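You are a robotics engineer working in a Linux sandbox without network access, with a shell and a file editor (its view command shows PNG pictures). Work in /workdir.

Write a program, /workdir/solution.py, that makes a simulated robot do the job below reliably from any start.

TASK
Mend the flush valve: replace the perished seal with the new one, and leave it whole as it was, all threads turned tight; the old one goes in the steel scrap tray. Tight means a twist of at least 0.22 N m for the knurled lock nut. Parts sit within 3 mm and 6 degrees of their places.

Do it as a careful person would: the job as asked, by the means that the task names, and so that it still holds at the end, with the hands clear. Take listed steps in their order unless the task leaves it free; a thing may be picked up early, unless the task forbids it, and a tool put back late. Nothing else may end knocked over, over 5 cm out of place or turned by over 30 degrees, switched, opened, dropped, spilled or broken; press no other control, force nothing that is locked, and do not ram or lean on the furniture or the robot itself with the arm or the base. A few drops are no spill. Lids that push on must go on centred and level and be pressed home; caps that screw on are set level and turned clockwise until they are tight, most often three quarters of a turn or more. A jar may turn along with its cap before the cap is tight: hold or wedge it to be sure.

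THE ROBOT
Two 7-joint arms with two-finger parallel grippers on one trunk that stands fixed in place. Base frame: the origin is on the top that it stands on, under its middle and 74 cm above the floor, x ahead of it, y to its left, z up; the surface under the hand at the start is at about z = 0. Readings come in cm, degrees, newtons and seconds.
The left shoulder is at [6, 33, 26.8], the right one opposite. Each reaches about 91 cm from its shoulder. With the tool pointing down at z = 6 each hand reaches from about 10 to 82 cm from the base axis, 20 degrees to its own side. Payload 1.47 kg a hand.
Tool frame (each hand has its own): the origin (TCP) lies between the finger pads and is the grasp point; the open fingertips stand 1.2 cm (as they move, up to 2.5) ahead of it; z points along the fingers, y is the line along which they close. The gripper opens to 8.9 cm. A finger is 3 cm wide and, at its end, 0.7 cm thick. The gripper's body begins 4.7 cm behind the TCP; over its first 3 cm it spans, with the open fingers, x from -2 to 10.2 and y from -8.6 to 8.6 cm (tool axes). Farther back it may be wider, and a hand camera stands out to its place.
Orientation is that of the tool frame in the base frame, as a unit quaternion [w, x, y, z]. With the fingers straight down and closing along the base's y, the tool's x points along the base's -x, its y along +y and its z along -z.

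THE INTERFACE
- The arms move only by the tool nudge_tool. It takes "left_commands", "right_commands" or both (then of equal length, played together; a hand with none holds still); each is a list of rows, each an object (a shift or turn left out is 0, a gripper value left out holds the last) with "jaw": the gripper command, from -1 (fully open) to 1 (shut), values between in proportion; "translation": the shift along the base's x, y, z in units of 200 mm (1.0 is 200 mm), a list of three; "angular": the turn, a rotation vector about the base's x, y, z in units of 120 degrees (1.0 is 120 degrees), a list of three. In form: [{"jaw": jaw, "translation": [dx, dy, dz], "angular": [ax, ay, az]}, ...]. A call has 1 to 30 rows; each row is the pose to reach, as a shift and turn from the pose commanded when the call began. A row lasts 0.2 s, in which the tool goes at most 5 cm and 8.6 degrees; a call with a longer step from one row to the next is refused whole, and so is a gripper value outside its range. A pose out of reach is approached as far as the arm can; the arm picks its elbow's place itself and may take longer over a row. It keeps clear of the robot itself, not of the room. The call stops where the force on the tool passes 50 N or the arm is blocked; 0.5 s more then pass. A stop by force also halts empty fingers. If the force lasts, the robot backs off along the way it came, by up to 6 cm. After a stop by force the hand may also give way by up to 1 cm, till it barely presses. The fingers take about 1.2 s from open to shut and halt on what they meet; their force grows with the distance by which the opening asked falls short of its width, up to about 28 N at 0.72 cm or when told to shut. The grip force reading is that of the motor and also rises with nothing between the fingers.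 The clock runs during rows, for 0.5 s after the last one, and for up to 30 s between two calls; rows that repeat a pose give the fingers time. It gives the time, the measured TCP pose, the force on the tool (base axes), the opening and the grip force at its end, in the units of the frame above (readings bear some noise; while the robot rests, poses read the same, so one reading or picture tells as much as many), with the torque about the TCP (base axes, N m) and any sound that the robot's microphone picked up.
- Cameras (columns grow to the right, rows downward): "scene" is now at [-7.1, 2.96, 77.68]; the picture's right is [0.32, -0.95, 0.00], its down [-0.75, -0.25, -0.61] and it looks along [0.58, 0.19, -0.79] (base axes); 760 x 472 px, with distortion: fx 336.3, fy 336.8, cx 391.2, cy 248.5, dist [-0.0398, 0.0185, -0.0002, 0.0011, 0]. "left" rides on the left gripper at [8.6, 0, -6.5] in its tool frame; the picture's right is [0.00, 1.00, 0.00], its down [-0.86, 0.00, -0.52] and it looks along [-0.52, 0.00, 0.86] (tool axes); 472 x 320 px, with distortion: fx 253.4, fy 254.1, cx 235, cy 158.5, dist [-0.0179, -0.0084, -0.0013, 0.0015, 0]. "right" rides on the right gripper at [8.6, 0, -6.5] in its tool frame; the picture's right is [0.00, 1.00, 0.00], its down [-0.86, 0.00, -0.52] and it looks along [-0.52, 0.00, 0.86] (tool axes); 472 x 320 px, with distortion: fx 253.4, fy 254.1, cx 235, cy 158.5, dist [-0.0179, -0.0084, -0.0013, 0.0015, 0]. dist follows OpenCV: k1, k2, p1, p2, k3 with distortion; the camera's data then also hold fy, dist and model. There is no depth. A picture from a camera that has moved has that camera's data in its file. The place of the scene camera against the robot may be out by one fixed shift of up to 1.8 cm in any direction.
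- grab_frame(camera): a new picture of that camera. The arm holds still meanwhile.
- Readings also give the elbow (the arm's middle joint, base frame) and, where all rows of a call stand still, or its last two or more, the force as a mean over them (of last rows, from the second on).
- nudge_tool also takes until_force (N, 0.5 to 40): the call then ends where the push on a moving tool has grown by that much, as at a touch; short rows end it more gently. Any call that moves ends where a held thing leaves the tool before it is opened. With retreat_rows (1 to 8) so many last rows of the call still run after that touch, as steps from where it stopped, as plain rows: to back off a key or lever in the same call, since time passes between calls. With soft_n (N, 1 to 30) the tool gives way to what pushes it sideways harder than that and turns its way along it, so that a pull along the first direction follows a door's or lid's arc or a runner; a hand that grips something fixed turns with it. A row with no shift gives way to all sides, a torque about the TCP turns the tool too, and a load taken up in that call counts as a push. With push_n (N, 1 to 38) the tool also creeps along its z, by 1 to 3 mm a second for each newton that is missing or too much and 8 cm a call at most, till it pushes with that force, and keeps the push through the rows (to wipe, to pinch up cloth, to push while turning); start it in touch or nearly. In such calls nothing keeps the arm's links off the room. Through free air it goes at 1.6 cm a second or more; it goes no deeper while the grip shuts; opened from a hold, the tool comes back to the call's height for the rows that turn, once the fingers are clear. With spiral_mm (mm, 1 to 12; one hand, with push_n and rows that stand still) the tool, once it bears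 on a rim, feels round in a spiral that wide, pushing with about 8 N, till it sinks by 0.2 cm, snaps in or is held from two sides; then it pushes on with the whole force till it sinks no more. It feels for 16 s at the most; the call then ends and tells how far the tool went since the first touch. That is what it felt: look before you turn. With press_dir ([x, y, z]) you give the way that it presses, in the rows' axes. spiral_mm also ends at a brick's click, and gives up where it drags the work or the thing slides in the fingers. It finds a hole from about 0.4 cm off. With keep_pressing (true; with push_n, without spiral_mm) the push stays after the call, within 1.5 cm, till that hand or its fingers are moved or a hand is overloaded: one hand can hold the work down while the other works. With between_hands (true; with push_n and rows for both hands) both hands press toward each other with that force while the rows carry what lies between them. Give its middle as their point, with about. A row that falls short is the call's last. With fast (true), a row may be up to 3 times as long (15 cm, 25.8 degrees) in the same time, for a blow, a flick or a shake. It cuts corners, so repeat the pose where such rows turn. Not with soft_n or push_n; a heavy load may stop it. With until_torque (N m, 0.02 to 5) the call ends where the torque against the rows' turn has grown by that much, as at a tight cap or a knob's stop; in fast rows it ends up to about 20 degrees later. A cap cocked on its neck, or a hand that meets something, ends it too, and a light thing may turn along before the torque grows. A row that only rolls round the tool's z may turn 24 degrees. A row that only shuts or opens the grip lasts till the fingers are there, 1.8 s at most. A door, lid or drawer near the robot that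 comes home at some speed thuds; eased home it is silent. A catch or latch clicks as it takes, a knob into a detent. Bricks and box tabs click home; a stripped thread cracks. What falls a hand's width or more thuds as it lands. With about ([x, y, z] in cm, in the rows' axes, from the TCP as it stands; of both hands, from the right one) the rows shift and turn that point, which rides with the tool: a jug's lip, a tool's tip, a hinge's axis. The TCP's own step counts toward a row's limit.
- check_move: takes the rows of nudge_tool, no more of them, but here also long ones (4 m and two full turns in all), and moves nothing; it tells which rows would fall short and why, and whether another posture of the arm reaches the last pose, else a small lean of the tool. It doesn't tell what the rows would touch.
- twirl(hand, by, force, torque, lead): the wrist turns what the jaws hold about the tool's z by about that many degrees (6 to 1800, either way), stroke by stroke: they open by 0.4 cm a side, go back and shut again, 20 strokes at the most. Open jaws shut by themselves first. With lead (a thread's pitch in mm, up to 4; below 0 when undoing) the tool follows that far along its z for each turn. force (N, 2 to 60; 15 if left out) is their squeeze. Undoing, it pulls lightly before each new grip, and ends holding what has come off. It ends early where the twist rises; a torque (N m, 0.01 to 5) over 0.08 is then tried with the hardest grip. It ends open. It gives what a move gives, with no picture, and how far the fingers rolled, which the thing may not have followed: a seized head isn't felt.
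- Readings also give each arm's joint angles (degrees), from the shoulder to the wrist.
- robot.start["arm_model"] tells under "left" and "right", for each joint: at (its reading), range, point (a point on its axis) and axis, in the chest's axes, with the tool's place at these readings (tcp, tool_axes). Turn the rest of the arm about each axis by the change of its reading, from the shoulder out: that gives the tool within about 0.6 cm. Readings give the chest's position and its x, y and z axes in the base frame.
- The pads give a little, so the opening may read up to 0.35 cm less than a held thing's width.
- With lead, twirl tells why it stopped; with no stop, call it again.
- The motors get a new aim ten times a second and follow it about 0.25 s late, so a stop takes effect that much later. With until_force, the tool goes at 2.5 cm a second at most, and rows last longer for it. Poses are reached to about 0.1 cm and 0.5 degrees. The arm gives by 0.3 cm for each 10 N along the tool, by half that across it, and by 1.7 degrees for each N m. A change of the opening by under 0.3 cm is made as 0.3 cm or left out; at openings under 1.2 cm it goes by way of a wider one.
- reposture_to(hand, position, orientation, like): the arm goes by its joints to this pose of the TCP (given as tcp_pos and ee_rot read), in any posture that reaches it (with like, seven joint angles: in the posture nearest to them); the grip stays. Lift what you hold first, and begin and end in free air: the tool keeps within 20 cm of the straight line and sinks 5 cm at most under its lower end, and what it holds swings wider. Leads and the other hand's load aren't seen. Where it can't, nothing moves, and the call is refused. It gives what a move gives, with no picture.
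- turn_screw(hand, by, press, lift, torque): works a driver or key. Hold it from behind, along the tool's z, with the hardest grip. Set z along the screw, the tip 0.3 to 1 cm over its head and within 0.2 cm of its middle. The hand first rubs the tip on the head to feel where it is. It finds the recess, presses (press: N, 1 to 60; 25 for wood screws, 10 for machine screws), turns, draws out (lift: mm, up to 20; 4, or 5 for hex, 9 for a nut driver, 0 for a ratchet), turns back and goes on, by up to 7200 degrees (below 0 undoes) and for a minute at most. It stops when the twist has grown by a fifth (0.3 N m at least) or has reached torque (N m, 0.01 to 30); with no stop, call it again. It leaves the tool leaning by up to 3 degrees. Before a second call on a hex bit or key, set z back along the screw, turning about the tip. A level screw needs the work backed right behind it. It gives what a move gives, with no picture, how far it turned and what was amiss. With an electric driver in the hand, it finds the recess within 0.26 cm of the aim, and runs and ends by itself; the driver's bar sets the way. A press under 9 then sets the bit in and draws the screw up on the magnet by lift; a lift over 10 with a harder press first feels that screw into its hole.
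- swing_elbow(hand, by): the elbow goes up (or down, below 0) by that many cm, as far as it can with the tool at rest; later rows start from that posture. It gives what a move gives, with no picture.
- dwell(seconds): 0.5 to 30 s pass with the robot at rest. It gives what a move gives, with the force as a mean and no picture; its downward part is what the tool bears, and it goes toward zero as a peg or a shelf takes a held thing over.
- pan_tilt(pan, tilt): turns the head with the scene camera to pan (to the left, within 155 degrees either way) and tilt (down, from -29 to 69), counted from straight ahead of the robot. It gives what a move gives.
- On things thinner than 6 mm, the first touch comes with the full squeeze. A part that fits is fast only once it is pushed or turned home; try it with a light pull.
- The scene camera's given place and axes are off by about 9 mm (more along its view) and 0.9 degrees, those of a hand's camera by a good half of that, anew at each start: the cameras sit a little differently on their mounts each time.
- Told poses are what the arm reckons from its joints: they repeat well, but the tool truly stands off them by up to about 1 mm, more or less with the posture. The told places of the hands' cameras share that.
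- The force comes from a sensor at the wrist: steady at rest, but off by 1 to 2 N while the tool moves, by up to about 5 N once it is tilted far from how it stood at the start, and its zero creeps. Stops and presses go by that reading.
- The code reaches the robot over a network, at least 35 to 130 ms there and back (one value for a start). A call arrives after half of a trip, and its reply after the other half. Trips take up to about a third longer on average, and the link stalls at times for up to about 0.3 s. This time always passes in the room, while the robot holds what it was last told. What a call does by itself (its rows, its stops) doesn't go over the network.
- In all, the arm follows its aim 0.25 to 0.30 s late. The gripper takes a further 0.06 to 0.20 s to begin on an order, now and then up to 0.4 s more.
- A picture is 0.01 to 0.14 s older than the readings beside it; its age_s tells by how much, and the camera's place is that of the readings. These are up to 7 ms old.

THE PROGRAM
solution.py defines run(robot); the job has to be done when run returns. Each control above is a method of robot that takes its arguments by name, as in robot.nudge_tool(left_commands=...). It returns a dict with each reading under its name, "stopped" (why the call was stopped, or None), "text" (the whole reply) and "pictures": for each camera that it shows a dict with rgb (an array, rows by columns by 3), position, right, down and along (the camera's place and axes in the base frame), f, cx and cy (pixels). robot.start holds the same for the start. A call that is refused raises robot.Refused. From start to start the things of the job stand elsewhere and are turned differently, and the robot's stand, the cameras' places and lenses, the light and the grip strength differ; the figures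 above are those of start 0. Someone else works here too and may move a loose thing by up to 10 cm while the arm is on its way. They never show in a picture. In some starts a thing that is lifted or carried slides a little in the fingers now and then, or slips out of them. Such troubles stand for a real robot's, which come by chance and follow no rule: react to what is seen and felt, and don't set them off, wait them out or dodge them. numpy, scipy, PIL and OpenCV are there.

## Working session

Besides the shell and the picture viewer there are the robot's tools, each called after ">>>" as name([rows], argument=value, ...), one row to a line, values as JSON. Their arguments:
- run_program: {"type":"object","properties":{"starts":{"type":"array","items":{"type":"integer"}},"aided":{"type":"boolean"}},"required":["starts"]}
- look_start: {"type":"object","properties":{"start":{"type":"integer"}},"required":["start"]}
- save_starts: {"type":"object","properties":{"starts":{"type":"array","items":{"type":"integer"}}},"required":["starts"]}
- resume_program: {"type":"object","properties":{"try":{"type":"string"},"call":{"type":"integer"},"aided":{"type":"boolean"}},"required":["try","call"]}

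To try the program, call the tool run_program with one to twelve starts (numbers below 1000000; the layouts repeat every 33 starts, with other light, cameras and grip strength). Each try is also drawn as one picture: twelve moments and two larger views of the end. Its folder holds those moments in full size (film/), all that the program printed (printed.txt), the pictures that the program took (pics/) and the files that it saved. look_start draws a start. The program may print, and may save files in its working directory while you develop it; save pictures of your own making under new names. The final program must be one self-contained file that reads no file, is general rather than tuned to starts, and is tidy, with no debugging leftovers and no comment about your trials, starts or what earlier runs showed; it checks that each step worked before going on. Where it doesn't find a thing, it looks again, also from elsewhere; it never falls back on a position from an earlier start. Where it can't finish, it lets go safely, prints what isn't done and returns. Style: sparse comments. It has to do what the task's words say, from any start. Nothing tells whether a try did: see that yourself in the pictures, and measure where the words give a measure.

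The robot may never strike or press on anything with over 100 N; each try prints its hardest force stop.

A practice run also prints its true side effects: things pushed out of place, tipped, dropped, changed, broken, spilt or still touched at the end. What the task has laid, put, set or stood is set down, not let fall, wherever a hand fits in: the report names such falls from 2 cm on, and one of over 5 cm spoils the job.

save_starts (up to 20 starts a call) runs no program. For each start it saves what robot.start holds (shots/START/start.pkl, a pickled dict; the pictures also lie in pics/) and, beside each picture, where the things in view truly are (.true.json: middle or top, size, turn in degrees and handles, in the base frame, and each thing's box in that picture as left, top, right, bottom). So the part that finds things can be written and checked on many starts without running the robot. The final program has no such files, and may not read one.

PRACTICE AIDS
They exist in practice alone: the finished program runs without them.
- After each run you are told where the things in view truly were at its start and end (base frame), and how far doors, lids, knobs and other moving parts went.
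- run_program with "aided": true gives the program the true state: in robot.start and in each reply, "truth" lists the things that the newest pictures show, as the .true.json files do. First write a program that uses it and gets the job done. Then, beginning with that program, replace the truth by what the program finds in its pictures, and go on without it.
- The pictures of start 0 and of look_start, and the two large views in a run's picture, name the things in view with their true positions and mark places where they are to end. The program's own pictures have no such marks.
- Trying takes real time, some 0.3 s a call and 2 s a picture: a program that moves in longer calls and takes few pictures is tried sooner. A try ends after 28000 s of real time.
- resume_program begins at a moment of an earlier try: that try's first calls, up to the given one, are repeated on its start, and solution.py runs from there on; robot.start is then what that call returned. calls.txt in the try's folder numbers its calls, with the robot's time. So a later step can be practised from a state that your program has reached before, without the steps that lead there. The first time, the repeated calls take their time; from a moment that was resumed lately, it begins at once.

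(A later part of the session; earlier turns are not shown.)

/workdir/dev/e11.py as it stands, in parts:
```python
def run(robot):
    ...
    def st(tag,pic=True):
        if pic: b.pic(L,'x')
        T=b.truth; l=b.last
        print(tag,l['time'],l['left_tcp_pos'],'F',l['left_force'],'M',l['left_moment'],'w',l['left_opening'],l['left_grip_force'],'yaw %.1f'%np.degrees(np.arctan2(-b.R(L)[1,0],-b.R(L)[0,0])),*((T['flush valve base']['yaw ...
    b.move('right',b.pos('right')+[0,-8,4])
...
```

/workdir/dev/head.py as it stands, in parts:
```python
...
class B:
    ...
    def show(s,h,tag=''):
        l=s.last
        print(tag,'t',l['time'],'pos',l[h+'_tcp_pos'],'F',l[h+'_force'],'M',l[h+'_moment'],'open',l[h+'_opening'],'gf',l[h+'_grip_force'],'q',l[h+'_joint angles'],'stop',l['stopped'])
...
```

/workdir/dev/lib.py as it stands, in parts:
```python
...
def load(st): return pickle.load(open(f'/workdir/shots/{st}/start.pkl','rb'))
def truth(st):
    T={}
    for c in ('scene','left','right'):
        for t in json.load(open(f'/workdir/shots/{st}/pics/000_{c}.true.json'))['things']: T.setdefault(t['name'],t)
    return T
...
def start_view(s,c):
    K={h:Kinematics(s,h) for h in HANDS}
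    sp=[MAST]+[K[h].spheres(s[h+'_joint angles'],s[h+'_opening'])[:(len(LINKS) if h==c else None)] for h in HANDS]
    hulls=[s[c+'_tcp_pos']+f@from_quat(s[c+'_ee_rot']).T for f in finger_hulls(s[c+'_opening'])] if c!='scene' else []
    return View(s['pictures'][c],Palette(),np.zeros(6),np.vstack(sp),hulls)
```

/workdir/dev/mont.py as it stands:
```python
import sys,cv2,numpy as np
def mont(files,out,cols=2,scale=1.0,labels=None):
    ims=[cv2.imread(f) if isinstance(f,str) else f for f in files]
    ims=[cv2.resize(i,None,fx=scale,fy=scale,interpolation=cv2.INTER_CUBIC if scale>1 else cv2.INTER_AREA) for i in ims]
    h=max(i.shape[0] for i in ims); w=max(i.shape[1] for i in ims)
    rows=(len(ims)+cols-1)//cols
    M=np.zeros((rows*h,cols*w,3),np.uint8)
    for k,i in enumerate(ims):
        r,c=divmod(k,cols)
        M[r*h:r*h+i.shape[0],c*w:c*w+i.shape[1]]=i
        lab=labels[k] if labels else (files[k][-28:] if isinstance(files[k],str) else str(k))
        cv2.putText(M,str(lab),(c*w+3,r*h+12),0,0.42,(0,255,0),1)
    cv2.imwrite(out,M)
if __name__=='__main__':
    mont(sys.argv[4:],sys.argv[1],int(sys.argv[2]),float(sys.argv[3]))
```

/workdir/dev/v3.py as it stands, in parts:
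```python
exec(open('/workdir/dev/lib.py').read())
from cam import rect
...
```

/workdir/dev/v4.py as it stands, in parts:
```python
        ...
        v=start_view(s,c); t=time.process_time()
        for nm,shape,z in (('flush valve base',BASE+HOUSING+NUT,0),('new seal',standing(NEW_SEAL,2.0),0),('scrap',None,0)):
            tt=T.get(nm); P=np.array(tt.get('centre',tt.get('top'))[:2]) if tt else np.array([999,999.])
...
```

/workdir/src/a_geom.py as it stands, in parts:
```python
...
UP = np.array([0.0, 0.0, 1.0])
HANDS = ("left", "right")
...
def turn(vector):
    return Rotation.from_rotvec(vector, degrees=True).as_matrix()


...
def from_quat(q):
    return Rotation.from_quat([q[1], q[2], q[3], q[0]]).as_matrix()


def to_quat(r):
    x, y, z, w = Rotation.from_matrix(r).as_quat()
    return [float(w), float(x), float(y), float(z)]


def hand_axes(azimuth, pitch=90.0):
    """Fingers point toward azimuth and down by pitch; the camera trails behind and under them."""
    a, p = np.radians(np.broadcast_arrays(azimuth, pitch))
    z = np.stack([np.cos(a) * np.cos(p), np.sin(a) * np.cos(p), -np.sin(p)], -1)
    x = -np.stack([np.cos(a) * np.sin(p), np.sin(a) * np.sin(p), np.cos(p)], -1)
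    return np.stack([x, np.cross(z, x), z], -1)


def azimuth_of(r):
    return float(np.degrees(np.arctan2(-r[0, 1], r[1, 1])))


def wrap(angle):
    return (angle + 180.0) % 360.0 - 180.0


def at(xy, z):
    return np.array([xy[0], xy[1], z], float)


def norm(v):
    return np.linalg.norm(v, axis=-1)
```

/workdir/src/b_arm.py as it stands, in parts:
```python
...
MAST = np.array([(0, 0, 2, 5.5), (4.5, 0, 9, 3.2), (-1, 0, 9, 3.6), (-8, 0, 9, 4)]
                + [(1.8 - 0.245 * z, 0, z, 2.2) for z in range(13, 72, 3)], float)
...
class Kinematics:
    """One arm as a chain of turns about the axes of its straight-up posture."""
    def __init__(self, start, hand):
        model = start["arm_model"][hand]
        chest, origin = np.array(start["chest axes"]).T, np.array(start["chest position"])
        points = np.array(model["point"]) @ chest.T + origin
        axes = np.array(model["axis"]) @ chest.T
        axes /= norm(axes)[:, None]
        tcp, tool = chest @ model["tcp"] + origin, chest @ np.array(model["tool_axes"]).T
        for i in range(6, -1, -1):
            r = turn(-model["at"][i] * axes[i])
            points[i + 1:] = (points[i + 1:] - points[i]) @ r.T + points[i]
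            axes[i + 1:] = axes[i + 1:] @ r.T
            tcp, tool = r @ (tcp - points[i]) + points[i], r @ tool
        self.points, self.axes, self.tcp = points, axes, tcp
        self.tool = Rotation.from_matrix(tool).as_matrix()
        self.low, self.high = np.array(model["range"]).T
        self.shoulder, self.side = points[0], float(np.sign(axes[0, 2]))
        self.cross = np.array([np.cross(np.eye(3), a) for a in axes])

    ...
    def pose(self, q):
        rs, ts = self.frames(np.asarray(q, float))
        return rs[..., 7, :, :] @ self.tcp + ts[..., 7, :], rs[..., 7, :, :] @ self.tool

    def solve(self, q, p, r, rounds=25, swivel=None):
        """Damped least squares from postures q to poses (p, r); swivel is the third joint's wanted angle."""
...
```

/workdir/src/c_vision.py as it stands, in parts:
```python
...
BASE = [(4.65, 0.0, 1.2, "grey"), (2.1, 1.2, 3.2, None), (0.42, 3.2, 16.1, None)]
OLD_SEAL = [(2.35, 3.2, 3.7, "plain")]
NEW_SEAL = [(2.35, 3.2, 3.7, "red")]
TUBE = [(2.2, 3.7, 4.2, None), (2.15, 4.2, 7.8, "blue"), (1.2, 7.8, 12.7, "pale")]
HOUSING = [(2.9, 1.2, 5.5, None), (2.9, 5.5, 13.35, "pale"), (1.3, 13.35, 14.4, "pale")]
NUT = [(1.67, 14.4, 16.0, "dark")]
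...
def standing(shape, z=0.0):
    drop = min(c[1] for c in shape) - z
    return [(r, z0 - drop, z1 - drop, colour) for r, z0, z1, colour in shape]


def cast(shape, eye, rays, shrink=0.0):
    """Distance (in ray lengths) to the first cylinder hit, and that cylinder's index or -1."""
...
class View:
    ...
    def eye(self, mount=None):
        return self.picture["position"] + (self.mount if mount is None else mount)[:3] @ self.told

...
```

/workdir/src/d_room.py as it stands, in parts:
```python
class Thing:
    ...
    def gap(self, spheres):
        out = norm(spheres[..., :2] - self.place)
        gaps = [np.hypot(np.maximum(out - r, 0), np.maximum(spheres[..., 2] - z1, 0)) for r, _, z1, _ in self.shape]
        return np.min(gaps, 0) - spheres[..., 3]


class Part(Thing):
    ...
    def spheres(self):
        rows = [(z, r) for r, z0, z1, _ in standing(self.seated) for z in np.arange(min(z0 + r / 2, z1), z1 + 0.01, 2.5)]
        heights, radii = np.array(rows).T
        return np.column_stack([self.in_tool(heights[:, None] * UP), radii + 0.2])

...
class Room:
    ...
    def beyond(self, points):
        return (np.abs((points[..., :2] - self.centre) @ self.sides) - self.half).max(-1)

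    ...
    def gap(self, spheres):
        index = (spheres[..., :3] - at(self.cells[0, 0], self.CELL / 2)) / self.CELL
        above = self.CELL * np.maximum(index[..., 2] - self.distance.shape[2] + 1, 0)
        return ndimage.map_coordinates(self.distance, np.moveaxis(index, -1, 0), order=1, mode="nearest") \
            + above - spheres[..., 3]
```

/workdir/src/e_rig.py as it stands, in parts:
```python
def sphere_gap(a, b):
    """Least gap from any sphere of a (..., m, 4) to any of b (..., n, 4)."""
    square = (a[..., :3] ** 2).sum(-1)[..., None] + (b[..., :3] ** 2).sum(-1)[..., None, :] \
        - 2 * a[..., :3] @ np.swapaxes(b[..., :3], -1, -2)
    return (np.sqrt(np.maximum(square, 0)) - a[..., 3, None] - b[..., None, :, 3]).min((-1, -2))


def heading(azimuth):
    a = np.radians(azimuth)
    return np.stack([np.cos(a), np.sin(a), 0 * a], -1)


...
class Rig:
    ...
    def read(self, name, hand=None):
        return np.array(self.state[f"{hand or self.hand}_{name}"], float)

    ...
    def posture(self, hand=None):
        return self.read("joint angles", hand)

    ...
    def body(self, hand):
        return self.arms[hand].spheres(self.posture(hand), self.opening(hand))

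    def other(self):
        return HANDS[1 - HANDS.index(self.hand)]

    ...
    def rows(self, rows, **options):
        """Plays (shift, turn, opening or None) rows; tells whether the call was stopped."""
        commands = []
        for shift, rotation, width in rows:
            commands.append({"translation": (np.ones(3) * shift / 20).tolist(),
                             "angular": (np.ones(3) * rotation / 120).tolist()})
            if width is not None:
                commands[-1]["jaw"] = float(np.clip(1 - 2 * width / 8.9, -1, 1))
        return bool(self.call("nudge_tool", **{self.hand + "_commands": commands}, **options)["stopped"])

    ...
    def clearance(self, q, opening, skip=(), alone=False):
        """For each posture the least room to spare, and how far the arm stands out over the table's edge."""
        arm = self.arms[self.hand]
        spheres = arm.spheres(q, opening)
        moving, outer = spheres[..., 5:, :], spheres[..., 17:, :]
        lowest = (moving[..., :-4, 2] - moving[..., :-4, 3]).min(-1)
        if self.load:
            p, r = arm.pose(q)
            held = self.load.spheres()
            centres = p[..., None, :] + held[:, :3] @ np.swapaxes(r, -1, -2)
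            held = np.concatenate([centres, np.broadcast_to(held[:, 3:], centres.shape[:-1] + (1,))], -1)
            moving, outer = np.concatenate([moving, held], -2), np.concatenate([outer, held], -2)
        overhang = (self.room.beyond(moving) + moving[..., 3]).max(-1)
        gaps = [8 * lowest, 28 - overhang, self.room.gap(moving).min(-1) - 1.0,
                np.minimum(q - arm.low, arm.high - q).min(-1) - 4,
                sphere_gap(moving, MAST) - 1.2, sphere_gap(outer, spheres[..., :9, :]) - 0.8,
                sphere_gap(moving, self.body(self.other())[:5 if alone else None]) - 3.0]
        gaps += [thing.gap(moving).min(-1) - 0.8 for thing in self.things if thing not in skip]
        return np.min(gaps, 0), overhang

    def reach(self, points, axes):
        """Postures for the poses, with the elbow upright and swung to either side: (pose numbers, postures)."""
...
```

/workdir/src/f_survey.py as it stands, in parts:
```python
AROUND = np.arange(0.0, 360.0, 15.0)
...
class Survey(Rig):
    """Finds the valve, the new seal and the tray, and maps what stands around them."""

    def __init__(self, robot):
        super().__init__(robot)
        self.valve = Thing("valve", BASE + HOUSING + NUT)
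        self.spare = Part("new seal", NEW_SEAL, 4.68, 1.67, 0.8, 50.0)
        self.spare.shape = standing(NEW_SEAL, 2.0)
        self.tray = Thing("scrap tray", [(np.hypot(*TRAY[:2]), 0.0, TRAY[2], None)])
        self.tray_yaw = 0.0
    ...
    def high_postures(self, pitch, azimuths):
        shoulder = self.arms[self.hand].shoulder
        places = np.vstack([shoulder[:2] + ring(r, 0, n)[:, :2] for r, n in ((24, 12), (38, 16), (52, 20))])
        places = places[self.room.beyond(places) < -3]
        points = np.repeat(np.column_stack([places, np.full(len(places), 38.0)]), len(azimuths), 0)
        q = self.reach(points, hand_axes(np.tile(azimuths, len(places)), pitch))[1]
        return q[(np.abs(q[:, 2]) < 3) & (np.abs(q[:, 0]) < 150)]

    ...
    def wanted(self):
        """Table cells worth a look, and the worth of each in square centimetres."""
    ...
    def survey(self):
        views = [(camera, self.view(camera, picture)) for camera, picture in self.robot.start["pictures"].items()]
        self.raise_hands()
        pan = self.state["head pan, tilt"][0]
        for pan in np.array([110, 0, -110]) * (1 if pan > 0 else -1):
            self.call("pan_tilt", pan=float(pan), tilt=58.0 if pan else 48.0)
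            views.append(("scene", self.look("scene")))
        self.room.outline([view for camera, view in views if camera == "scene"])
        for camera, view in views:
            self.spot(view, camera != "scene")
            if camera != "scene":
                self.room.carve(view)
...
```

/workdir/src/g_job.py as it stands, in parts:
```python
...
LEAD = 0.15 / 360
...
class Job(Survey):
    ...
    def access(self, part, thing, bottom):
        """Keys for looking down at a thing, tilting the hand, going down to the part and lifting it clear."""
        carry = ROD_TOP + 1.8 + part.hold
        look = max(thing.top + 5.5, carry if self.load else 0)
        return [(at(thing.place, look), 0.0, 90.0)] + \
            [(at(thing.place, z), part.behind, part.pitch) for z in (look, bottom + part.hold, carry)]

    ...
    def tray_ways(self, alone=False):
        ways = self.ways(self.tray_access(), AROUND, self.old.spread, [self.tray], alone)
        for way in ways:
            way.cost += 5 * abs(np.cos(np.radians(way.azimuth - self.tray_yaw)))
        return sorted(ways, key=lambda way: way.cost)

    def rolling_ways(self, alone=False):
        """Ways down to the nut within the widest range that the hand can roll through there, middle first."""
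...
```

```bash
cd /workdir; cat > dev/log.py <<'E'


import pickle, sys, time, traceback, os
REPLAY = None
UPTO = None


class Logger:
    SHORT = {'flush valve base': 'base', 'new seal': 'new', 'overflow tube': 'tube', 'valve housing': 'hous',
             'knurled lock nut': 'nut', 'perished seal': 'old', 'scrap': 'tray', 'seal board': 'board'}

    def __init__(s, robot):
        s.r, s.Refused, s.start = robot, robot.Refused, robot.start
        s.record, s.old, s.truth, s.job = [], [], {}, None
        s.file = open('log.txt', 'w')
        if REPLAY:
            s.start, old = pickle.load(open(REPLAY[0], 'rb'))
            s.old = old[:REPLAY[1]]
        s.state = dict(s.start)
        s.cpu = time.process_time()
        s.note(s.start)

    def say(s, *a):
        print(*a, file=s.file, flush=True)

    def note(s, rep):
        t = rep.get('truth') or []
        if isinstance(t, dict): t = t.get('things', [])
        out = []
        for x in t:
            n = s.SHORT.get(x['name'])
            if n:
                v = (x.get('centre') or x.get('top'), x.get('yaw'), x.get('tilt'))
                if s.truth.get(n) != v: out.append(f'{n}{v[0]}/{v[1]}' + (f'/tilt{v[2]}' if v[2] else ''))
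                s.truth[n] = v
        if out: s.say('      TRUE', *out)

    def __getattr__(s, name):
        def call(**kw):
            cpu = time.process_time() - s.cpu
            names = [f.name for f in traceback.extract_stack()[:-1]]
            names = [n for n in names[names.index('mend') + 1 if 'mend' in names else 0:] if n not in ('call', 'rows', 'shift')]
            n = len(s.record)
            try:
                if n < len(s.old):
                    assert s.old[n][0] == name, (n, name, s.old[n][0])
                    rep = s.old[n][2]
                    if isinstance(rep, str): raise s.Refused(rep)
                else:
                    rep = getattr(s.r, name)(**kw)
            except s.Refused as e:
                s.record.append((name, kw, str(e)))
                s.say(n + 1, '.'.join(names), 'REFUSED', str(e)[:300])
                s.cpu = time.process_time()
                raise
            s.record.append((name, kw, rep))
            s.state.update(rep)
            h = kw.get('hand') or ('left' if 'left_commands' in kw else 'right' if 'right_commands' in kw else kw.get('camera'))
            line = f"{n + 1} t={s.state['time']:.1f}" + (f' cpu={cpu:.1f}' if cpu > 0.3 else '') + ' ' + '.'.join(names)
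            if name in ('nudge_tool', 'reposture_to'):
                g = lambda k, f: '[' + ' '.join(f % v for v in s.state[h + '_' + k]) + ']'
                line += f" {h[0].upper()} p{g('tcp_pos', '%.2f')} az{azimuth_of(from_quat(s.state[h + '_ee_rot'])):.0f} F{g('force', '%.1f')} Mz{s.state[h + '_moment'][2]:.3f} w{s.state[h + '_opening']:.2f}"
                if name == 'reposture_to': line += f" q{g('joint angles', '%.0f')}"
            elif h: line += ' ' + h
            extra = [l for l in rep['text'].split('\n') if l.strip() and not l.startswith(('left', 'right', 'chest', 'head', 'time', 'hardest', 'stops so'))]
            if name != 'grab_frame' and extra: line += ' >> ' + ' | '.join(extra)[:200]
            s.say(line)
            s.note(rep)
            s.cpu = time.process_time()
            return rep
        return call


def traced(name, show):
    inner = getattr(Job, name)

    def outer(self, *a, **k):
        r = inner(self, *a, **k)
        self.robot.say('    *', name, show(self, r, *a))
        return r
    outer.__code__ = outer.__code__.replace(co_name='call')
    setattr(Job, name, outer)


R2 = lambda v: None if v is None else np.round(v, 2).tolist()
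traced('locate', lambda j, r, t, *a: (t.name, r, R2(t.place)))
traced('spot', lambda j, r, *a: [(t.name[:5], round(float(b), 2), R2(t.place)) for t, b in j.belief.items()])
traced('measure_valve', lambda j, r, *a: (R2(j.valve.place), R2(j.mounts[j.hand])))
traced('choose_arm', lambda j, r, *a: j.hand)
real_run, real_calibrate = run, calibrate


def run(robot):
    log = Logger(robot)

    def calibrate(views, shape, place):
        r = real_calibrate(views, shape, place)
        log.say('    * calibrate', R2(place), '->', R2(r[0]), round(r[1], 3), R2(views[0].mount))
        return r
    globals()['calibrate'] = calibrate
    if UPTO:
        inner = getattr(Job, UPTO)

        def stop(self, *a):
            inner(self, *a)
            raise SystemExit
        setattr(Job, UPTO, stop)
    t0 = time.time()
    try:
        real_run(log)
    except SystemExit:
        print('stopped after', UPTO)
    except Exception:
        print(traceback.format_exc()[-1500:])
        log.say(traceback.format_exc())
    finally:
        print('calls', len(log.record), 'sim', log.state['time'], 'real', round(time.time() - t0))
        pickle.dump((log.start, log.record), open('replay.pkl', 'wb'))
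E
cat > dev/mock.py <<'E'
"""Crude stand-in for the robot: kinematics, vertical contacts, flat-colour pictures."""
exec(open('/workdir/dev/lib.py').read())
class Refused(Exception): pass
COL={'grey':(110,112,112),'plain':(70,70,68),'red':(190,60,50),'blue':(60,90,190),'pale':(205,203,195),'dark':(45,45,45),None:(150,150,150)}
def boxhit(c,size,yaw,eye,rays):
    R=turn(yaw*UP); e=(eye-c)@R; d=rays@R; d=np.where(np.abs(d)<1e-6,1e-6,d)
    t0,t1=(-np.array(size)/2-e)/d,(np.array(size)/2-e)/d
    a,b=np.minimum(t0,t1).max(-1),np.maximum(t0,t1).min(-1)
    return np.where((a<b)&(a>0),a,np.inf)
class P:
    def __init__(s,name,shape,xy,width,z=None):
        s.name,s.shape,s.width=name,standing(shape),width; s.seat=min(c[1] for c in shape)
        s.p=at(xy,s.seat if z is None else z); s.h=max(c[2] for c in s.shape); s.r=max(c[0] for c in s.shape)
class Mock:
    Refused=Refused
    def __init__(s,st,T,table,seed=0):
        s.start=dict(load(st)); s.state={k:v for k,v in s.start.items() if k not in('pictures','arm_model')}
        s.K={h:Kinematics(s.start,h) for h in HANDS}; s.q={h:np.array(s.start[h+'_joint angles']) for h in HANDS}
        s.w={h:8.89 for h in HANDS}; s.t=0.; s.T=T; s.table=table; s.rng=np.random.default_rng(seed)
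        v=T['flush valve base']['centre'][:2]; s.valve=np.array(v)
        s.parts={p.name:p for p in [P('old',OLD_SEAL,v,4.68),P('tube',TUBE,v,2.39),P('hous',HOUSING,v,5.77),P('nut',NUT,v,3.3),P('new',NEW_SEAL,T['new seal']['centre'],4.68,2.0)]}
        s.board=np.array(T['new seal']['centre'][:2]); s.tray=np.array(T['scrap']['top'][:2]); s.trayyaw=T['scrap']['yaw']
        s.held=None; s.thread=0.; s.force=0.; s.mz=0.; s.pan=list(s.start['head pan, tilt']); s.worst={}; s.hook=None; s.n=0
        s.boxes=[]
        if 'valve leaflet' in T:
            t=T['valve leaflet']; s.boxes.append((np.array(t['centre']),t['size'],t['yaw'],(215,215,215)))
        for n,c in (('small t-shirt',(220,120,50)),('purple towel',(120,70,150))):
            if n in T:
                (cx,cy),sz,an=cv2.minAreaRect(np.array(T[n]['corners'],np.float32)[:,:2]); h=T[n]['top_z']
                s.boxes.append((np.array([cx,cy,h/2]),(sz[0],sz[1],h),an,c))
        s.cam0={c:s.start['pictures'][c] for c in HANDS+('scene',)}
        s.start['pictures']={c:s.picture(c) for c in s.cam0}
    def picture(s,c):
        pic=dict(s.cam0[c])
        if c=='scene':
            a,t=s.pan; R=hand_axes(a,t); pic.update(position=np.array([-7.,0,78])+2*heading(a),along=R[:,2],down=R[:,0],right=-R[:,1])
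            pic['right']=np.cross(pic['down'],pic['along'])
        else:
            p,R=s.K[c].pose(s.q[c]); n=np.hypot(.86,.52)
            pic.update(position=p+R@[8.6,0,-6.5],right=R@[0,1,0],down=R@[-.86/n,0,-.52/n],along=R@[-.52/n,0,.86/n])
        pic['dist']=np.zeros(5); H,W=pic['rgb'].shape[:2]
        u,v=np.meshgrid(np.arange(W),np.arange(H)); eye=pic['position']
        rays=(((u-pic['cx'])/pic['f'])[...,None]*pic['right']+((v-pic['cy'])/pic['fy'])[...,None]*pic['down']+pic['along']).astype(np.float32)
        t=np.where(rays[...,2]<-1e-3,-eye[2]/np.minimum(rays[...,2],-1e-3),1e5); g=eye+t[...,None]*rays
        cen,sides,half=s.table; on=(np.abs((g[...,:2]-cen)@sides)<half).all(-1)
        im=np.where(on[...,None],[190,160,115],[120,120,118]).astype(np.float32); t=np.where(on,t,1e5)
        def put(tt,col,sl=np.s_[:,:]):
            m=tt<t[sl]; t[sl][m]=tt[m]; im[sl][m]=col if np.ndim(col)==1 else col[m]
        def window(c,r):
            l=(c-eye); z=l@pic['along']
            if z<-r: return None
            if z<r*1.3: return np.s_[:,:]
            x,y=pic['cx']+pic['f']*(l@pic['right'])/z,pic['cy']+pic['f']*(l@pic['down'])/z; k=pic['f']*r/(z-r)*1.6+2
            sl=np.s_[max(0,int(y-k)):max(0,int(y+k)),max(0,int(x-k)):max(0,int(x+k))]
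            return sl if t[sl].size else None
        for c_,size,yaw,col in s.boxes+[(at(s.tray,1.4),(13,11,2.8),s.trayyaw,(150,152,152)),(at(s.board,.4),(11,11,.8),0,(180,150,105))]:
            sl=window(c_,norm(np.array(size))/2)
            if sl: put(boxhit(c_,size,yaw,eye,rays[sl]),np.array(col),sl)
        for shape,base in [(BASE,at(s.valve,0))]+[(p.shape,p.p) for p in s.parts.values()]:
            h=max(c[2] for c in shape); sl=window(base+h/2*UP,h/2+5)
            if sl:
                tt,i=cast(shape,eye-base,rays[sl]); tt[tt<0]=np.inf
                z=eye[2]+tt*rays[sl][...,2]-base[2]; tops=np.array([c[2] for c in shape])[i]
                put(tt,np.array([COL[c[3]] for c in shape])[i]*np.where(np.abs(z-tops)<1e-3,1,.85)[...,None],sl)
        im*=(0.8+0.2*u/W)[...,None]
        pic['rgb']=(im+s.rng.normal(0,2,im.shape[:2])[...,None]).clip(0,255).astype(np.uint8)
        return pic
    def reply(s,stopped=None,**k):
        s.n+=1; s.t+=0.1
        if s.hook: s.hook(s)
        r=dict(stopped=stopped,text=stopped or '',time=round(s.t,1),pictures={}); r['head pan, tilt']=s.pan
        for h in HANDS:
            p,R=s.K[h].pose(s.q[h]); mine=s.held and s.held[0]==h or h==getattr(s,'last',None)
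            r.update({h+'_tcp_pos':np.round(p,2).tolist(),h+'_ee_rot':to_quat(R),h+'_joint angles':s.q[h].tolist(),h+'_opening':s.w[h],h+'_grip_force':0,
                      h+'_force':[0,0,s.force*mine],h+'_moment':[0,0,s.mz*mine]})
        r.update(k); return r
    def on_rod(s,p): return norm(p.p[:2]-s.valve)<0.3 and p.p[2]<16.1
    def support(s,p,xy,z):
        if norm(xy-s.valve)<0.3:
            if p.name=='nut': return 15.3
            return p.seat
        if norm(xy-s.valve)<p.r+0.4 and z>15: return 16.1
        if norm(xy-s.board)<1 and p.name=='new': return 2.0
        if norm(xy-s.tray)<5: return 0.4
        return 0.
    def check(s,h):
        sp=s.K[h].spheres(s.q[h],s.w[h]); o=HANDS[1-HANDS.index(h)]
        g={'mast':sphere_gap(sp[5:],MAST),'other':sphere_gap(sp[5:],s.K[o].spheres(s.q[o],s.w[o])),'table':(sp[5:-2,2]-sp[5:-2,3]).min()}
        for i,(c,size,yaw,col) in enumerate(s.boxes):
            g['box%d'%i]=(norm(np.maximum(np.abs((sp[:,:3]-c)@turn(yaw*UP))-np.array(size)/2,0))-sp[:,3])[5:].min()
        cen,sides,half=s.table; g['edge']=20-((np.abs((sp[5:,:2]-cen)@sides)-half).max(1)+sp[5:,3]).max()
        for k,v in g.items():
            if v<s.worst.get(k,(99,))[0]: s.worst[k]=(round(float(v),1),s.n+1)
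    def goto(s,h,p,R):
        s.last=h; p=p.copy(); s.force=0.; K=s.K[h]; p0,R0=K.pose(s.q[h])
        if s.held:
            part,off=s.held[1:]; c=p+R@off
            if part.name=='nut' and s.on_rod(part) and part.p[2]<15.35 and (s.thread<2230 or wrap(azimuth_of(R)-azimuth_of(R0))<-0.5):
                s.thread=min(s.thread+wrap(azimuth_of(R)-azimuth_of(R0)),2232.); s.mz=max(0,-s.thread)*0.02; s.thread=max(s.thread,-25)
                part.p[2]=14.4+max(s.thread,0)*LEAD; s.force=max((part.p[2]-c[2])*19,-2.7 if s.thread<2230 else 0)
            else:
                if s.on_rod(part): c[:2]=s.valve
                z=s.support(part,c[:2],part.p[2]); s.force=max(z-c[2],0)*19; part.p=at(c,max(z,c[2]))
        else: s.mz=0
        q,ok=K.solve(s.q[h][None],p[None],R[None],10)
        if not ok[0] or abs(q[0,6])>175.5: return 'short'
        s.q[h]=q[0]; s.check(h)
    def drop(s):
        part=s.held[1]; s.held=None; s.force=0
        if not(part.name=='nut' and s.on_rod(part)):
            z=s.support(part,part.p[:2],part.p[2])
            if part.p[2]-z>1.5: print('FALL',part.name,part.p[2]-z)
            part.p[2]=z
    def jaws(s,h,w):
        p,R=s.K[h].pose(s.q[h])
        if s.held and s.held[0]==h:
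            if w<s.held[1].width: return
            s.drop()
        for part in sorted(s.parts.values(),key=lambda x:-x.width):
            if w<part.width<s.w[h]+.01 and norm(p[:2]-part.p[:2])<1.3 and part.p[2]<p[2]<part.p[2]+part.h+1.3:
                s.held=(h,part,R.T@(part.p-p)); s.w[h]=part.width; return
        s.w[h]=w
    def nudge_tool(s,left_commands=None,right_commands=None,until_force=None,until_torque=None,**k):
        h,rows=('left',left_commands) if left_commands else ('right',right_commands)
        if not 0<len(rows)<=30: raise Refused('rows')
        p0,R0=s.K[h].pose(s.q[h]); d0,a0=np.zeros(3),np.zeros(3); f0=s.force; stop=None
        for row in rows:
            d,a=np.array(row.get('translation',[0,0,0]))*20,np.array(row.get('angular',[0,0,0]))*120
            roll=norm(np.cross(a-a0,R0[:,2]))<0.3 and norm(d-d0)<1
            if norm(d-d0)>5 or norm(a-a0)>(24.05 if roll else 8.6): raise Refused('step %s %s'%(d-d0,a-a0))
            s.t+=max(0.2,norm(d-d0)/2.5 if until_force else 0)
            for u in np.linspace(0,1,(int(norm(d-d0)/0.1) if until_force and s.held else int(norm(a-a0)/6) if until_torque else 0)+2)[1:]:
                if s.goto(h,p0+d0+u*(d-d0),turn(a0+u*(a-a0))@R0): stop='fell short'
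                if until_force and s.force-f0>until_force: stop='force'
                if until_torque and s.mz>until_torque: stop='torque'
                if stop: break
            if stop: break
            if 'jaw' in row:
                w=(1-row['jaw'])/2*8.9; s.t+=min(abs(w-s.w[h]),2.5)/7*(norm(d-d0)+norm(a-a0)==0); s.jaws(h,w)
            d0,a0=d,a
        s.t+=0.5; return s.reply(stop)
    def reposture_to(s,hand,position,orientation,like):
        q0,q1=s.q[hand].copy(),np.array(like)
        for q in np.linspace(q0,q1,12):
            s.q[hand]=q; s.check(hand)
        if s.held:
            p,R=s.K[hand].pose(q1); s.held[1].p=p+R@s.held[2]
        s.t+=0.7+np.abs(q1-q0).max()/50; return s.reply()
    def pan_tilt(s,pan,tilt): s.pan=[pan,tilt]; s.t+=2; return s.reply()
    def dwell(s,seconds): s.t+=seconds; return s.reply()
    def grab_frame(s,camera):
        s.t+=.1; return dict(stopped=None,text='',time=round(s.t,1),pictures={camera:s.picture(camera)})
E
cat > dev/m1.py <<'E'
exec(open('/workdir/dev/mock.py').read())
exec(open('/workdir/dev/log.py').read())
os.makedirs('/tmp/m',exist_ok=True); os.chdir('/tmp/m')
st=int(sys.argv[1]); T=truth(st)
m=Mock(st,T,(np.array([45.,10.]),np.eye(2),np.array([62.,42.])))
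run(m); print(m.worst,{n:p.p for n,p in m.parts.items()},m.thread)
E
python3 dev/m1.py 0; cat /tmp/m/log.txt | cut -c1-200 | head -120
```

```text
Traceback (most recent call last):
  File "/workdir/dev/m1.py", line 5, in <module>
    m=Mock(st,T,(np.array([45.,10.]),np.eye(2),np.array([62.,42.])))
  File "<string>", line 29, in __init__
cv2.error: OpenCV(4.12.0) /io/opencv/modules/imgproc/src/convhull.cpp:143: error: (-215:Assertion failed) total >= 0 && (depth == CV_32F || depth == CV_32S) in function 'convexHull'

cat: /tmp/m/log.txt: No such file or directory
```

```bash
cd /workdir; sed -i "s/np.array(T\[n\]\['corners'\],np.float32)\[:,:2\]/np.array(T[n]['corners'],np.float32)[:,:2].copy()/" dev/mock.py; time python3 dev/m1.py 0; cat /tmp/m/log.txt | cut -c1-200 | head -120
```

```text
Not finished: neither arm has a clear way to the valve, the new seal and the tray
calls 7 sim 7.4 real 2
{'mast': (20.9, 1), 'other': (12.7, 1), 'table': (21.3, 1), 'box0': (27.5, 1), 'box1': (31.3, 1), 'edge': (9.6, 1)} {'old': array([48.2, 24.7,  3.2]), 'tube': array([48.2, 24.7,  3.7]), 'hous': array([48.2, 24.7,  1.2]), 'nut': array([48.2, 24.7, 14.4]), 'new': array([25.1, 28.5,  2. ])} 0.0
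1 t=0.8 survey.raise_hands.move L p[33.93 31.38 35.99] az-0 F[0.0 0.0 0.0] Mz0.000 w8.89
2 t=2.9 survey
3 t=3.0 survey.look scene
4 t=5.1 survey
5 t=5.2 survey.look scene
6 t=7.3 survey
7 t=7.4 survey.look scene
    * spot [('valve', 2.01, [48.0, 24.75]), ('new s', 1.93, [25.5, 28.25]), ('scrap', 2.01, [79.0, 28.25])]
    * spot [('valve', 2.01, [48.0, 24.75]), ('new s', 1.93, [25.5, 28.25]), ('scrap', 2.01, [79.0, 28.25])]
    * spot [('valve', 2.01, [48.0, 24.75]), ('new s', 1.93, [25.5, 28.25]), ('scrap', 2.01, [79.0, 28.25])]
    * spot [('valve', 2.01, [48.0, 24.75]), ('new s', 1.93, [25.5, 28.25]), ('scrap', 2.01, [79.0, 28.25])]
    * spot [('valve', 2.01, [48.0, 24.75]), ('new s', 1.93, [25.5, 28.25]), ('scrap', 2.01, [79.0, 28.25])]
    * spot [('valve', 2.01, [48.0, 24.75]), ('new s', 1.93, [25.5, 28.25]), ('scrap', 2.01, [79.0, 28.25])]
real	0m2.457s
user	0m2.310s
sys	0m0.330s
```

```bash
cd /workdir; cat > /tmp/d.py <<'E'
exec(open('/workdir/dev/mock.py').read())
st=0; T=truth(st)
m=Mock(st,T,(np.array([45.,10.]),np.eye(2),np.array([62.,42.])))
j=Job(m); j.survey(); print(j.room.centre,j.room.half,j.room.sides)
for j.hand in HANDS:
    P=j.high_postures(102.,AROUND[::4]); print(len(P)); g,o=j.clearance(P,8.9); print(np.sort(g)[::8],np.sort(o)[::8], j.clearance(j.posture(),8.9))
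    sp=j.arms[j.hand].spheres(j.posture(),8.9); print(j.room.gap(sp)); print(sphere_gap(sp[17:],sp[:9]))
print(j.wanted()[1].sum())
E
python3 /tmp/d.py
```

```text
[45.    9.75] [61.5  41.25] [[1. 0.]
 [0. 1.]]
114
[-11.66  -9.14  -7.13  -6.88  -6.75  -6.53  -6.39  -6.34  -6.24  -6.23  -6.14  -5.21  -4.3   -3.87  -3.46] [-13.01 -10.21  -8.94  -7.43  -5.65  -4.99  -4.12  -3.16  -2.46  -1.28   0.05   1.9    2.82   4.74   8.81] (np.float64(-6.355601444840431), np.float64(11.441684225208945))
[ 0.8   0.75  2.3   2.3   0.43 -5.36 -1.18  1.37  4.06  8.09 16.25 15.33 24.1  23.81 25.27 25.92 26.66 29.2  28.14 32.56 25.75 19.8  13.38 17.31 21.25 15.39 16.62 16.39 13.49 13.39 12.63 12.58 10.96
 10.71]
17.224796184838183
96
[-7.12 -6.7  -6.54 -6.45 -6.37 -6.22 -6.14 -5.29 -3.94 -3.06 -1.75  0.68] [ 1.86  5.48  7.49  8.75 10.58 12.73 14.45 15.9  16.84 19.15 21.42 24.72] (np.float64(-6.598338380455971), np.float64(7.316726233448016))
[ 0.83  1.26  2.33  2.33  1.87 -5.6   0.38  6.06 11.33 17.17 21.9  22.72 29.91 29.32 29.14 28.56 27.88 27.05 27.12 30.12 23.32 17.39 14.17 17.09 15.89 12.99 12.97 15.18  9.33 14.01  8.29 13.82  5.78
 11.17]
34.78819682263536
1665.0
```

```bash
cd /workdir; python3 - <<'E'
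s=open('src/e_rig.py').read()
s=s.replace("self.room.gap(moving).min(-1) - 1.0","self.room.gap(moving[..., 3:, :]).min(-1) - 1.0")
open('src/e_rig.py','w').write(s)
E
time python3 dev/m1.py 0; cat /tmp/m/log.txt | cut -c1-170 | grep -v 'spot' | head -100
```

```text
Not finished: neither arm has a clear way to the valve, the new seal and the tray
calls 12 sim 11.9 real 2
{'mast': (4.5, 7), 'other': (5.6, 5), 'table': (21.3, 1), 'box0': (19.2, 5), 'box1': (24.3, 6), 'edge': (9.6, 5)} {'old': array([48.2, 24.7,  3.2]), 'tube': array([48.2, 24.7,  3.7]), 'hous': array([48.2, 24.7,  1.2]), 'nut': array([48.2, 24.7, 14.4]), 'new': array([25.1, 28.5,  2. ])} 0.0
1 t=0.8 survey.raise_hands.move L p[33.93 31.38 35.99] az-0 F[0.0 0.0 0.0] Mz0.000 w8.89
2 t=2.9 survey
3 t=3.0 survey.look scene
4 t=5.1 survey
5 t=5.2 survey.look scene
6 t=7.3 survey
7 t=7.4 survey.look scene
8 t=8.9 cpu=0.5 survey.travel L p[12.22 9.81 38.00] az0 F[0.0 0.0 0.0] Mz0.000 w8.89 q[63 -41 0 126 11 100 -115]
9 t=9.0 survey.look left
10 t=10.0 survey.travel L p[4.04 17.00 31.64] az-5 F[0.0 0.0 0.0] Mz0.000 w8.89 q[76 -45 2 138 12 109 -103]
11 t=11.8 survey.travel L p[-10.96 16.02 38.00] az-0 F[0.0 0.0 0.0] Mz0.000 w8.89 q[125 -52 0 134 10 91 -54]
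12 t=11.9 survey.look left
real	0m2.227s
user	0m2.239s
sys	0m0.177s
```

```bash
cd /workdir; cat >> dev/lib.py <<'E'
def room_img(j,name=None,k=4):
    r=j.room; im=np.zeros(r.wood.shape+(3,),np.uint8); inside=r.beyond(r.cells)<0
    im[inside]=(70,70,70); im[r.empty[...,0]]=(0,140,0); im[r.known&~r.empty[...,0]]=(140,140,0)
    h=r.height>0; im[h]=np.stack([0*r.height,r.looked*120,100+8*r.height],-1)[h]
    im=cv2.resize(im,None,fx=k,fy=k,interpolation=cv2.INTER_NEAREST)
    px=lambda p:(int((p[1]-r.cells[0,0,1])/r.CELL*k+k/2),int((p[0]-r.cells[0,0,0])/r.CELL*k+k/2))
    for t in set(j.things)|set(j.belief):
        if t.place is not None: cv2.circle(im,px(t.place),int(t.radius/r.CELL*k),(255,255,255),1)
    for h in HANDS:
        for s in j.body(h): cv2.circle(im,px(s),int(s[3]/r.CELL*k),(255,120,120),1)
    im=im[::-1,::-1].copy()
    if name: cv2.imwrite(name,im)
    return im
E
cat > /tmp/d.py <<'E'
exec(open('/workdir/dev/mock.py').read())
st=0; T=truth(st)
m=Mock(st,T,(np.array([45.,10.]),np.eye(2),np.array([62.,42.])))
j=Job(m); j.survey(); room_img(j,'/tmp/room.png')
self=j
self.board.place = self.spare.place
self.things = [self.valve, self.spare, self.board, self.tray]
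for self.hand in HANDS:
    rolling = self.rolling_ways(True) if j.hand=='left' else []
    ways = [self.ways(self.access(self.old, self.valve, self.old.seat), AROUND, 6.0, [self.valve], True),
            self.ways(self.access(self.spare, self.spare, 2.0), AROUND, 6.0, [self.spare, self.board], True),
            self.tray_ways(True),
            self.ways(self.access(self.housing, self.valve, 1.2), AROUND, 7.8, [self.valve], True)]
    print(len(rolling),[len(w) for w in ways])
E
python3 /tmp/d.py
```

```text
23 [66, 0, 29, 68]
0 [0, 12, 0, 0]
```

View /tmp/room.png

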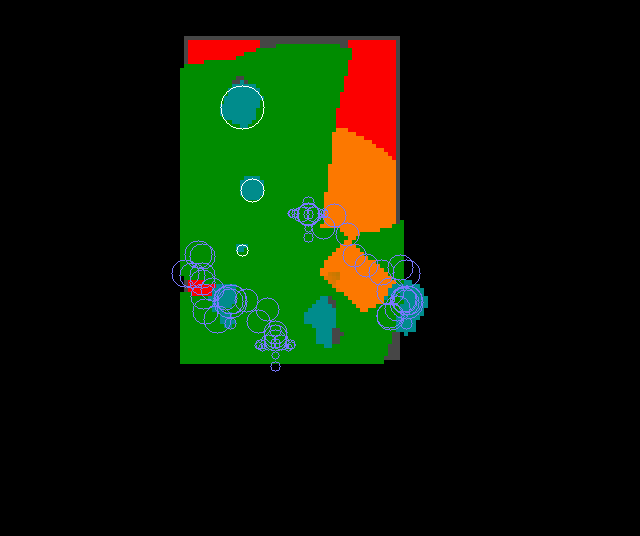

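```bash
cd /workdir; cat >> dev/lib.py <<'E'
def why(self,keys,azimuths,opening,skip=(),alone=False):
    arm, azimuths = self.arms[self.hand], np.asarray(azimuths, float)
    keys = np.array([[*point, behind, pitch] for point, behind, pitch in keys]); steps = [keys[0]]
    for a, b in zip(keys, keys[1:]):
        count = int(np.ceil(max(norm(b[:4] - a[:4]) / 4.5, abs(b[4] - a[4]) / 12, 1))); steps += list(np.linspace(a, b, count + 1)[1:])
    index, q = self.reach(steps[0][:3] - steps[0][3] * heading(azimuths), hand_axes(azimuths, steps[0][4]))
    azimuths, postures, good = azimuths[index], [q], np.ones(len(q), bool)
    for step in steps[1:]:
        q, reached = arm.solve(q, step[:3] - step[3] * heading(azimuths), hand_axes(azimuths, step[4]), 6)
        good &= reached & (np.abs(q - postures[-1]).max(1) < 35) & (q[:, 3] > 25); postures.append(q)
    q=np.stack(postures,1); sp=arm.spheres(q,opening); mv=sp[...,5:,:]
    G={'low':8*(mv[...,:-4,2]-mv[...,:-4,3]).min(-1),'over':28-(self.room.beyond(mv)+mv[...,3]).max(-1),'room':self.room.gap(mv[...,3:,:]).min(-1)-1,
       'lim':np.minimum(q-arm.low,arm.high-q).min(-1)-4,'mast':sphere_gap(mv,MAST)-1.2,'self':sphere_gap(sp[...,17:,:],sp[...,:9,:])-.8,'other':sphere_gap(mv,self.body(self.other())[:5 if alone else None])-3}
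    for t in self.things:
        if t not in skip: G[t.name]=t.gap(mv).min(-1)-.8
    for i in np.argsort(azimuths,kind='stable'):
        print(azimuths[i],good[i],q[i,0].round(),q[i,q.shape[1]*2//3].round(),{k:round(float(v[i].min()),1) for k,v in G.items() if v[i].min()<2})
E
cat >> /tmp/d.py <<'E'
self.hand='left'
print(j.arms['left'].low,j.arms['left'].high)
why(self,self.access(self.spare, self.spare, 2.0), AROUND[::2], 6.0, [self.spare, self.board], True)
E
python3 /tmp/d.py
```

```text
23 [66, 0, 29, 68]
0 [0, 12, 0, 0]
[-175. -116. -175.   -3. -175.  -95. -175.] [175. 118. 175. 181. 175. 178. 175.]
0.0 False [  14.  -46.   -0.  180.   -0.   46. -166.] [175.  27. 149. 181. 150.  44. -10.] {'room': -5.7, 'lim': -4.0, 'self': -7.5}
0.0 False [  26.  -48.  -19.  180.  -19.   48. -154.] [175.  25. 149. 181. 149.  46. -10.] {'room': -6.3, 'lim': -4.0, 'self': -6.9}
0.0 False [   2.  -48.   19.  180.   19.   48. -178.] [175.  50. 158. 181. 161.  16. -12.] {'low': -8.4, 'room': -6.3, 'lim': -7.4, 'self': -8.9}
30.0 False [  14.  -46.   -0.  180.   -0.   46. -136.] [164.  70. 175. 181. 175.  -1. -37.] {'low': -63.1, 'room': -5.8, 'lim': -4.0, 'mast': -2.4, 'self': -8.6}
30.0 False [  26.  -48.  -19.  180.  -19.   48. -124.] [132.  17. 175. 181. 175.  60. -15.] {'room': -6.5, 'lim': -4.0, 'mast': -1.9, 'self': -8.7}
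30.0 False [   2.  -48.   19.  180.   19.   48. -148.] [ 172. -116.  -27.  181.   32.  131.   66.] {'low': -15.3, 'room': -6.2, 'lim': -4.0, 'self': -6.8}
60.0 False [  14.  -46.   -0.  180.   -0.   46. -106.] [ 16. -38.  48. 177. -13.  48. -57.] {'lim': -4.0, 'self': -1.3}
60.0 False [ 26. -48. -19. 180. -19.  48. -94.] [ 28. -32.  30. 177. -28.  51. -47.] {'lim': -4.0}
60.0 False [   2.  -48.   19.  180.   19.   48. -118.] [  7. -47.  66. 177.   9.  48. -72.] {'lim': -4.0, 'self': -2.8}
90.0 True [ 14. -46.   0. 180.  -0.  46. -76.] [  3. -17.  44. 163. -19.  60. -33.] {'lim': -3.3}
90.0 True [ 26. -48. -19. 180. -19.  48. -64.] [ 30. -13.  15. 162. -28.  63. -26.] {'lim': -2.8}
90.0 True [  2. -48.  19. 180.  19.  48. -88.] [-12. -24.  60. 163. -10.  58. -41.] {'lim': -2.8}
120.0 True [ 14. -46.   0. 180.  -0.  46. -46.] [  9.  -4.  24. 152. -17.  69. -16.] {'lim': -3.3}
120.0 True [ 26. -48. -19. 180. -19.  48. -34.] [ 35.  -4.  -2. 152. -18.  69. -15.] {'lim': -2.8}
120.0 True [  2. -48.  19. 180.  19.  48. -58.] [-24.  -7.  58. 152. -13.  68. -20.] {'lim': -2.8}
150.0 True [ 14. -46.  -0. 180.  -0.  46. -16.] [ 12.   0.   8. 147.  -6.  72.  -5.] {'lim': -3.3}
150.0 True [ 26. -48. -19. 180. -19.  48.  -4.] [ 39.   1. -18. 147.  -6.  72.  -5.] {'lim': -2.8}
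150.0 True [  2. -48.  19. 180.  19.  48. -28.] [-15.   1.  36. 147.  -7.  72.  -5.] {'lim': -2.8}
180.0 True [ 14. -46.  -0. 180.  -0.  46.  14.] [ 15.   1.  -7. 147.   5.  73.   4.] {'lim': -3.3}
180.0 True [ 26. -48. -19. 180. -19.  48.  26.] [ 42.   1. -34. 147.   6.  73.   4.] {'lim': -2.8}
180.0 True [  2. -48.  19. 180.  19.  48.   2.] [-12.   1.  19. 147.   5.  73.   5.] {'lim': -2.8}
210.0 True [ 14. -46.  -0. 180.  -0.  46.  44.] [ 18.  -3. -23. 152.  16.  69.  15.] {'lim': -3.3}
210.0 True [ 26. -48. -19. 180. -19.  48.  56.] [ 50.  -6. -55. 152.  13.  69.  18.] {'lim': -2.8}
210.0 True [  2. -48.  19. 180.  19.  48.  32.] [ -8.  -3.   4. 151.  17.  70.  14.] {'lim': -2.8}
240.0 True [ 14. -46.   0. 180.  -0.  46.  74.] [ 24. -15. -42. 162.  20.  61.  31.] {'lim': -3.3}
240.0 True [ 26. -48. -19. 180. -19.  48.  86.] [ 40. -22. -59. 162.  11.  59.  39.] {'lim': -2.8}
240.0 True [  2. -48.  19. 180.  19.  48.  62.] [ -4. -12. -13. 161.  27.  64.  25.] {'lim': -2.8}
270.0 False [ 14. -46.  -0. 180.  -0.  46. 104.] [ 13. -36. -48. 176.  14.  49.  55.] {'room': -4.0, 'lim': -4.0, 'self': 1.9}
270.0 False [ 26. -48. -19. 180. -19.  48. 116.] [ 23. -45. -66. 176.  -7.  48.  69.] {'room': -4.9, 'lim': -4.0, 'self': 1.7}
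270.0 True [  2. -48.  19. 180.  19.  48.  92.] [  0. -30. -30. 175.  28.  52.  45.] {'room': -4.0, 'lim': -4.0, 'self': 1.0}
300.0 False [ 14. -46.   0. 180.  -0.  46. 134.] [-127. -116.   36.  181.   67.  172.   22.] {'room': -6.0, 'lim': -4.0, 'mast': -1.3, 'self': -6.2}
300.0 False [ 26. -48. -19. 180. -19.  48. 146.] [-47. -89. -83. 181. -44.  87.  89.] {'low': -2.7, 'room': -6.3, 'lim': -4.0, 'self': -0.9}
300.0 False [  2. -48.  19. 180.  19.  48. 122.] [-155. -116.  -17.  181.   49.  177.   39.] {'room': -3.8, 'lim': -4.0, 'self': -6.5}
330.0 False [ 14. -46.  -0. 180.  -0.  46. 164.] [-152.  -59. -145.  181. -132.  129.   -9.] {'low': -55.7, 'room': -3.8, 'lim': -4.0, 'mast': 0.6, 'self': -7.5}
330.0 False [ 26. -48. -19. 180. -19.  48. 176.] [-152.  -57. -146.  181. -131.  128.   -9.] {'low': -54.2, 'room': -3.8, 'lim': -4.7, 'self': -7.5}
330.0 False [  2. -48.  19. 180.  19.  48. 152.] [-168.  -19. -140.  181. -145.   98.  -16.] {'low': -20.6, 'room': -3.8, 'lim': -4.0, 'self': -7.2}
```

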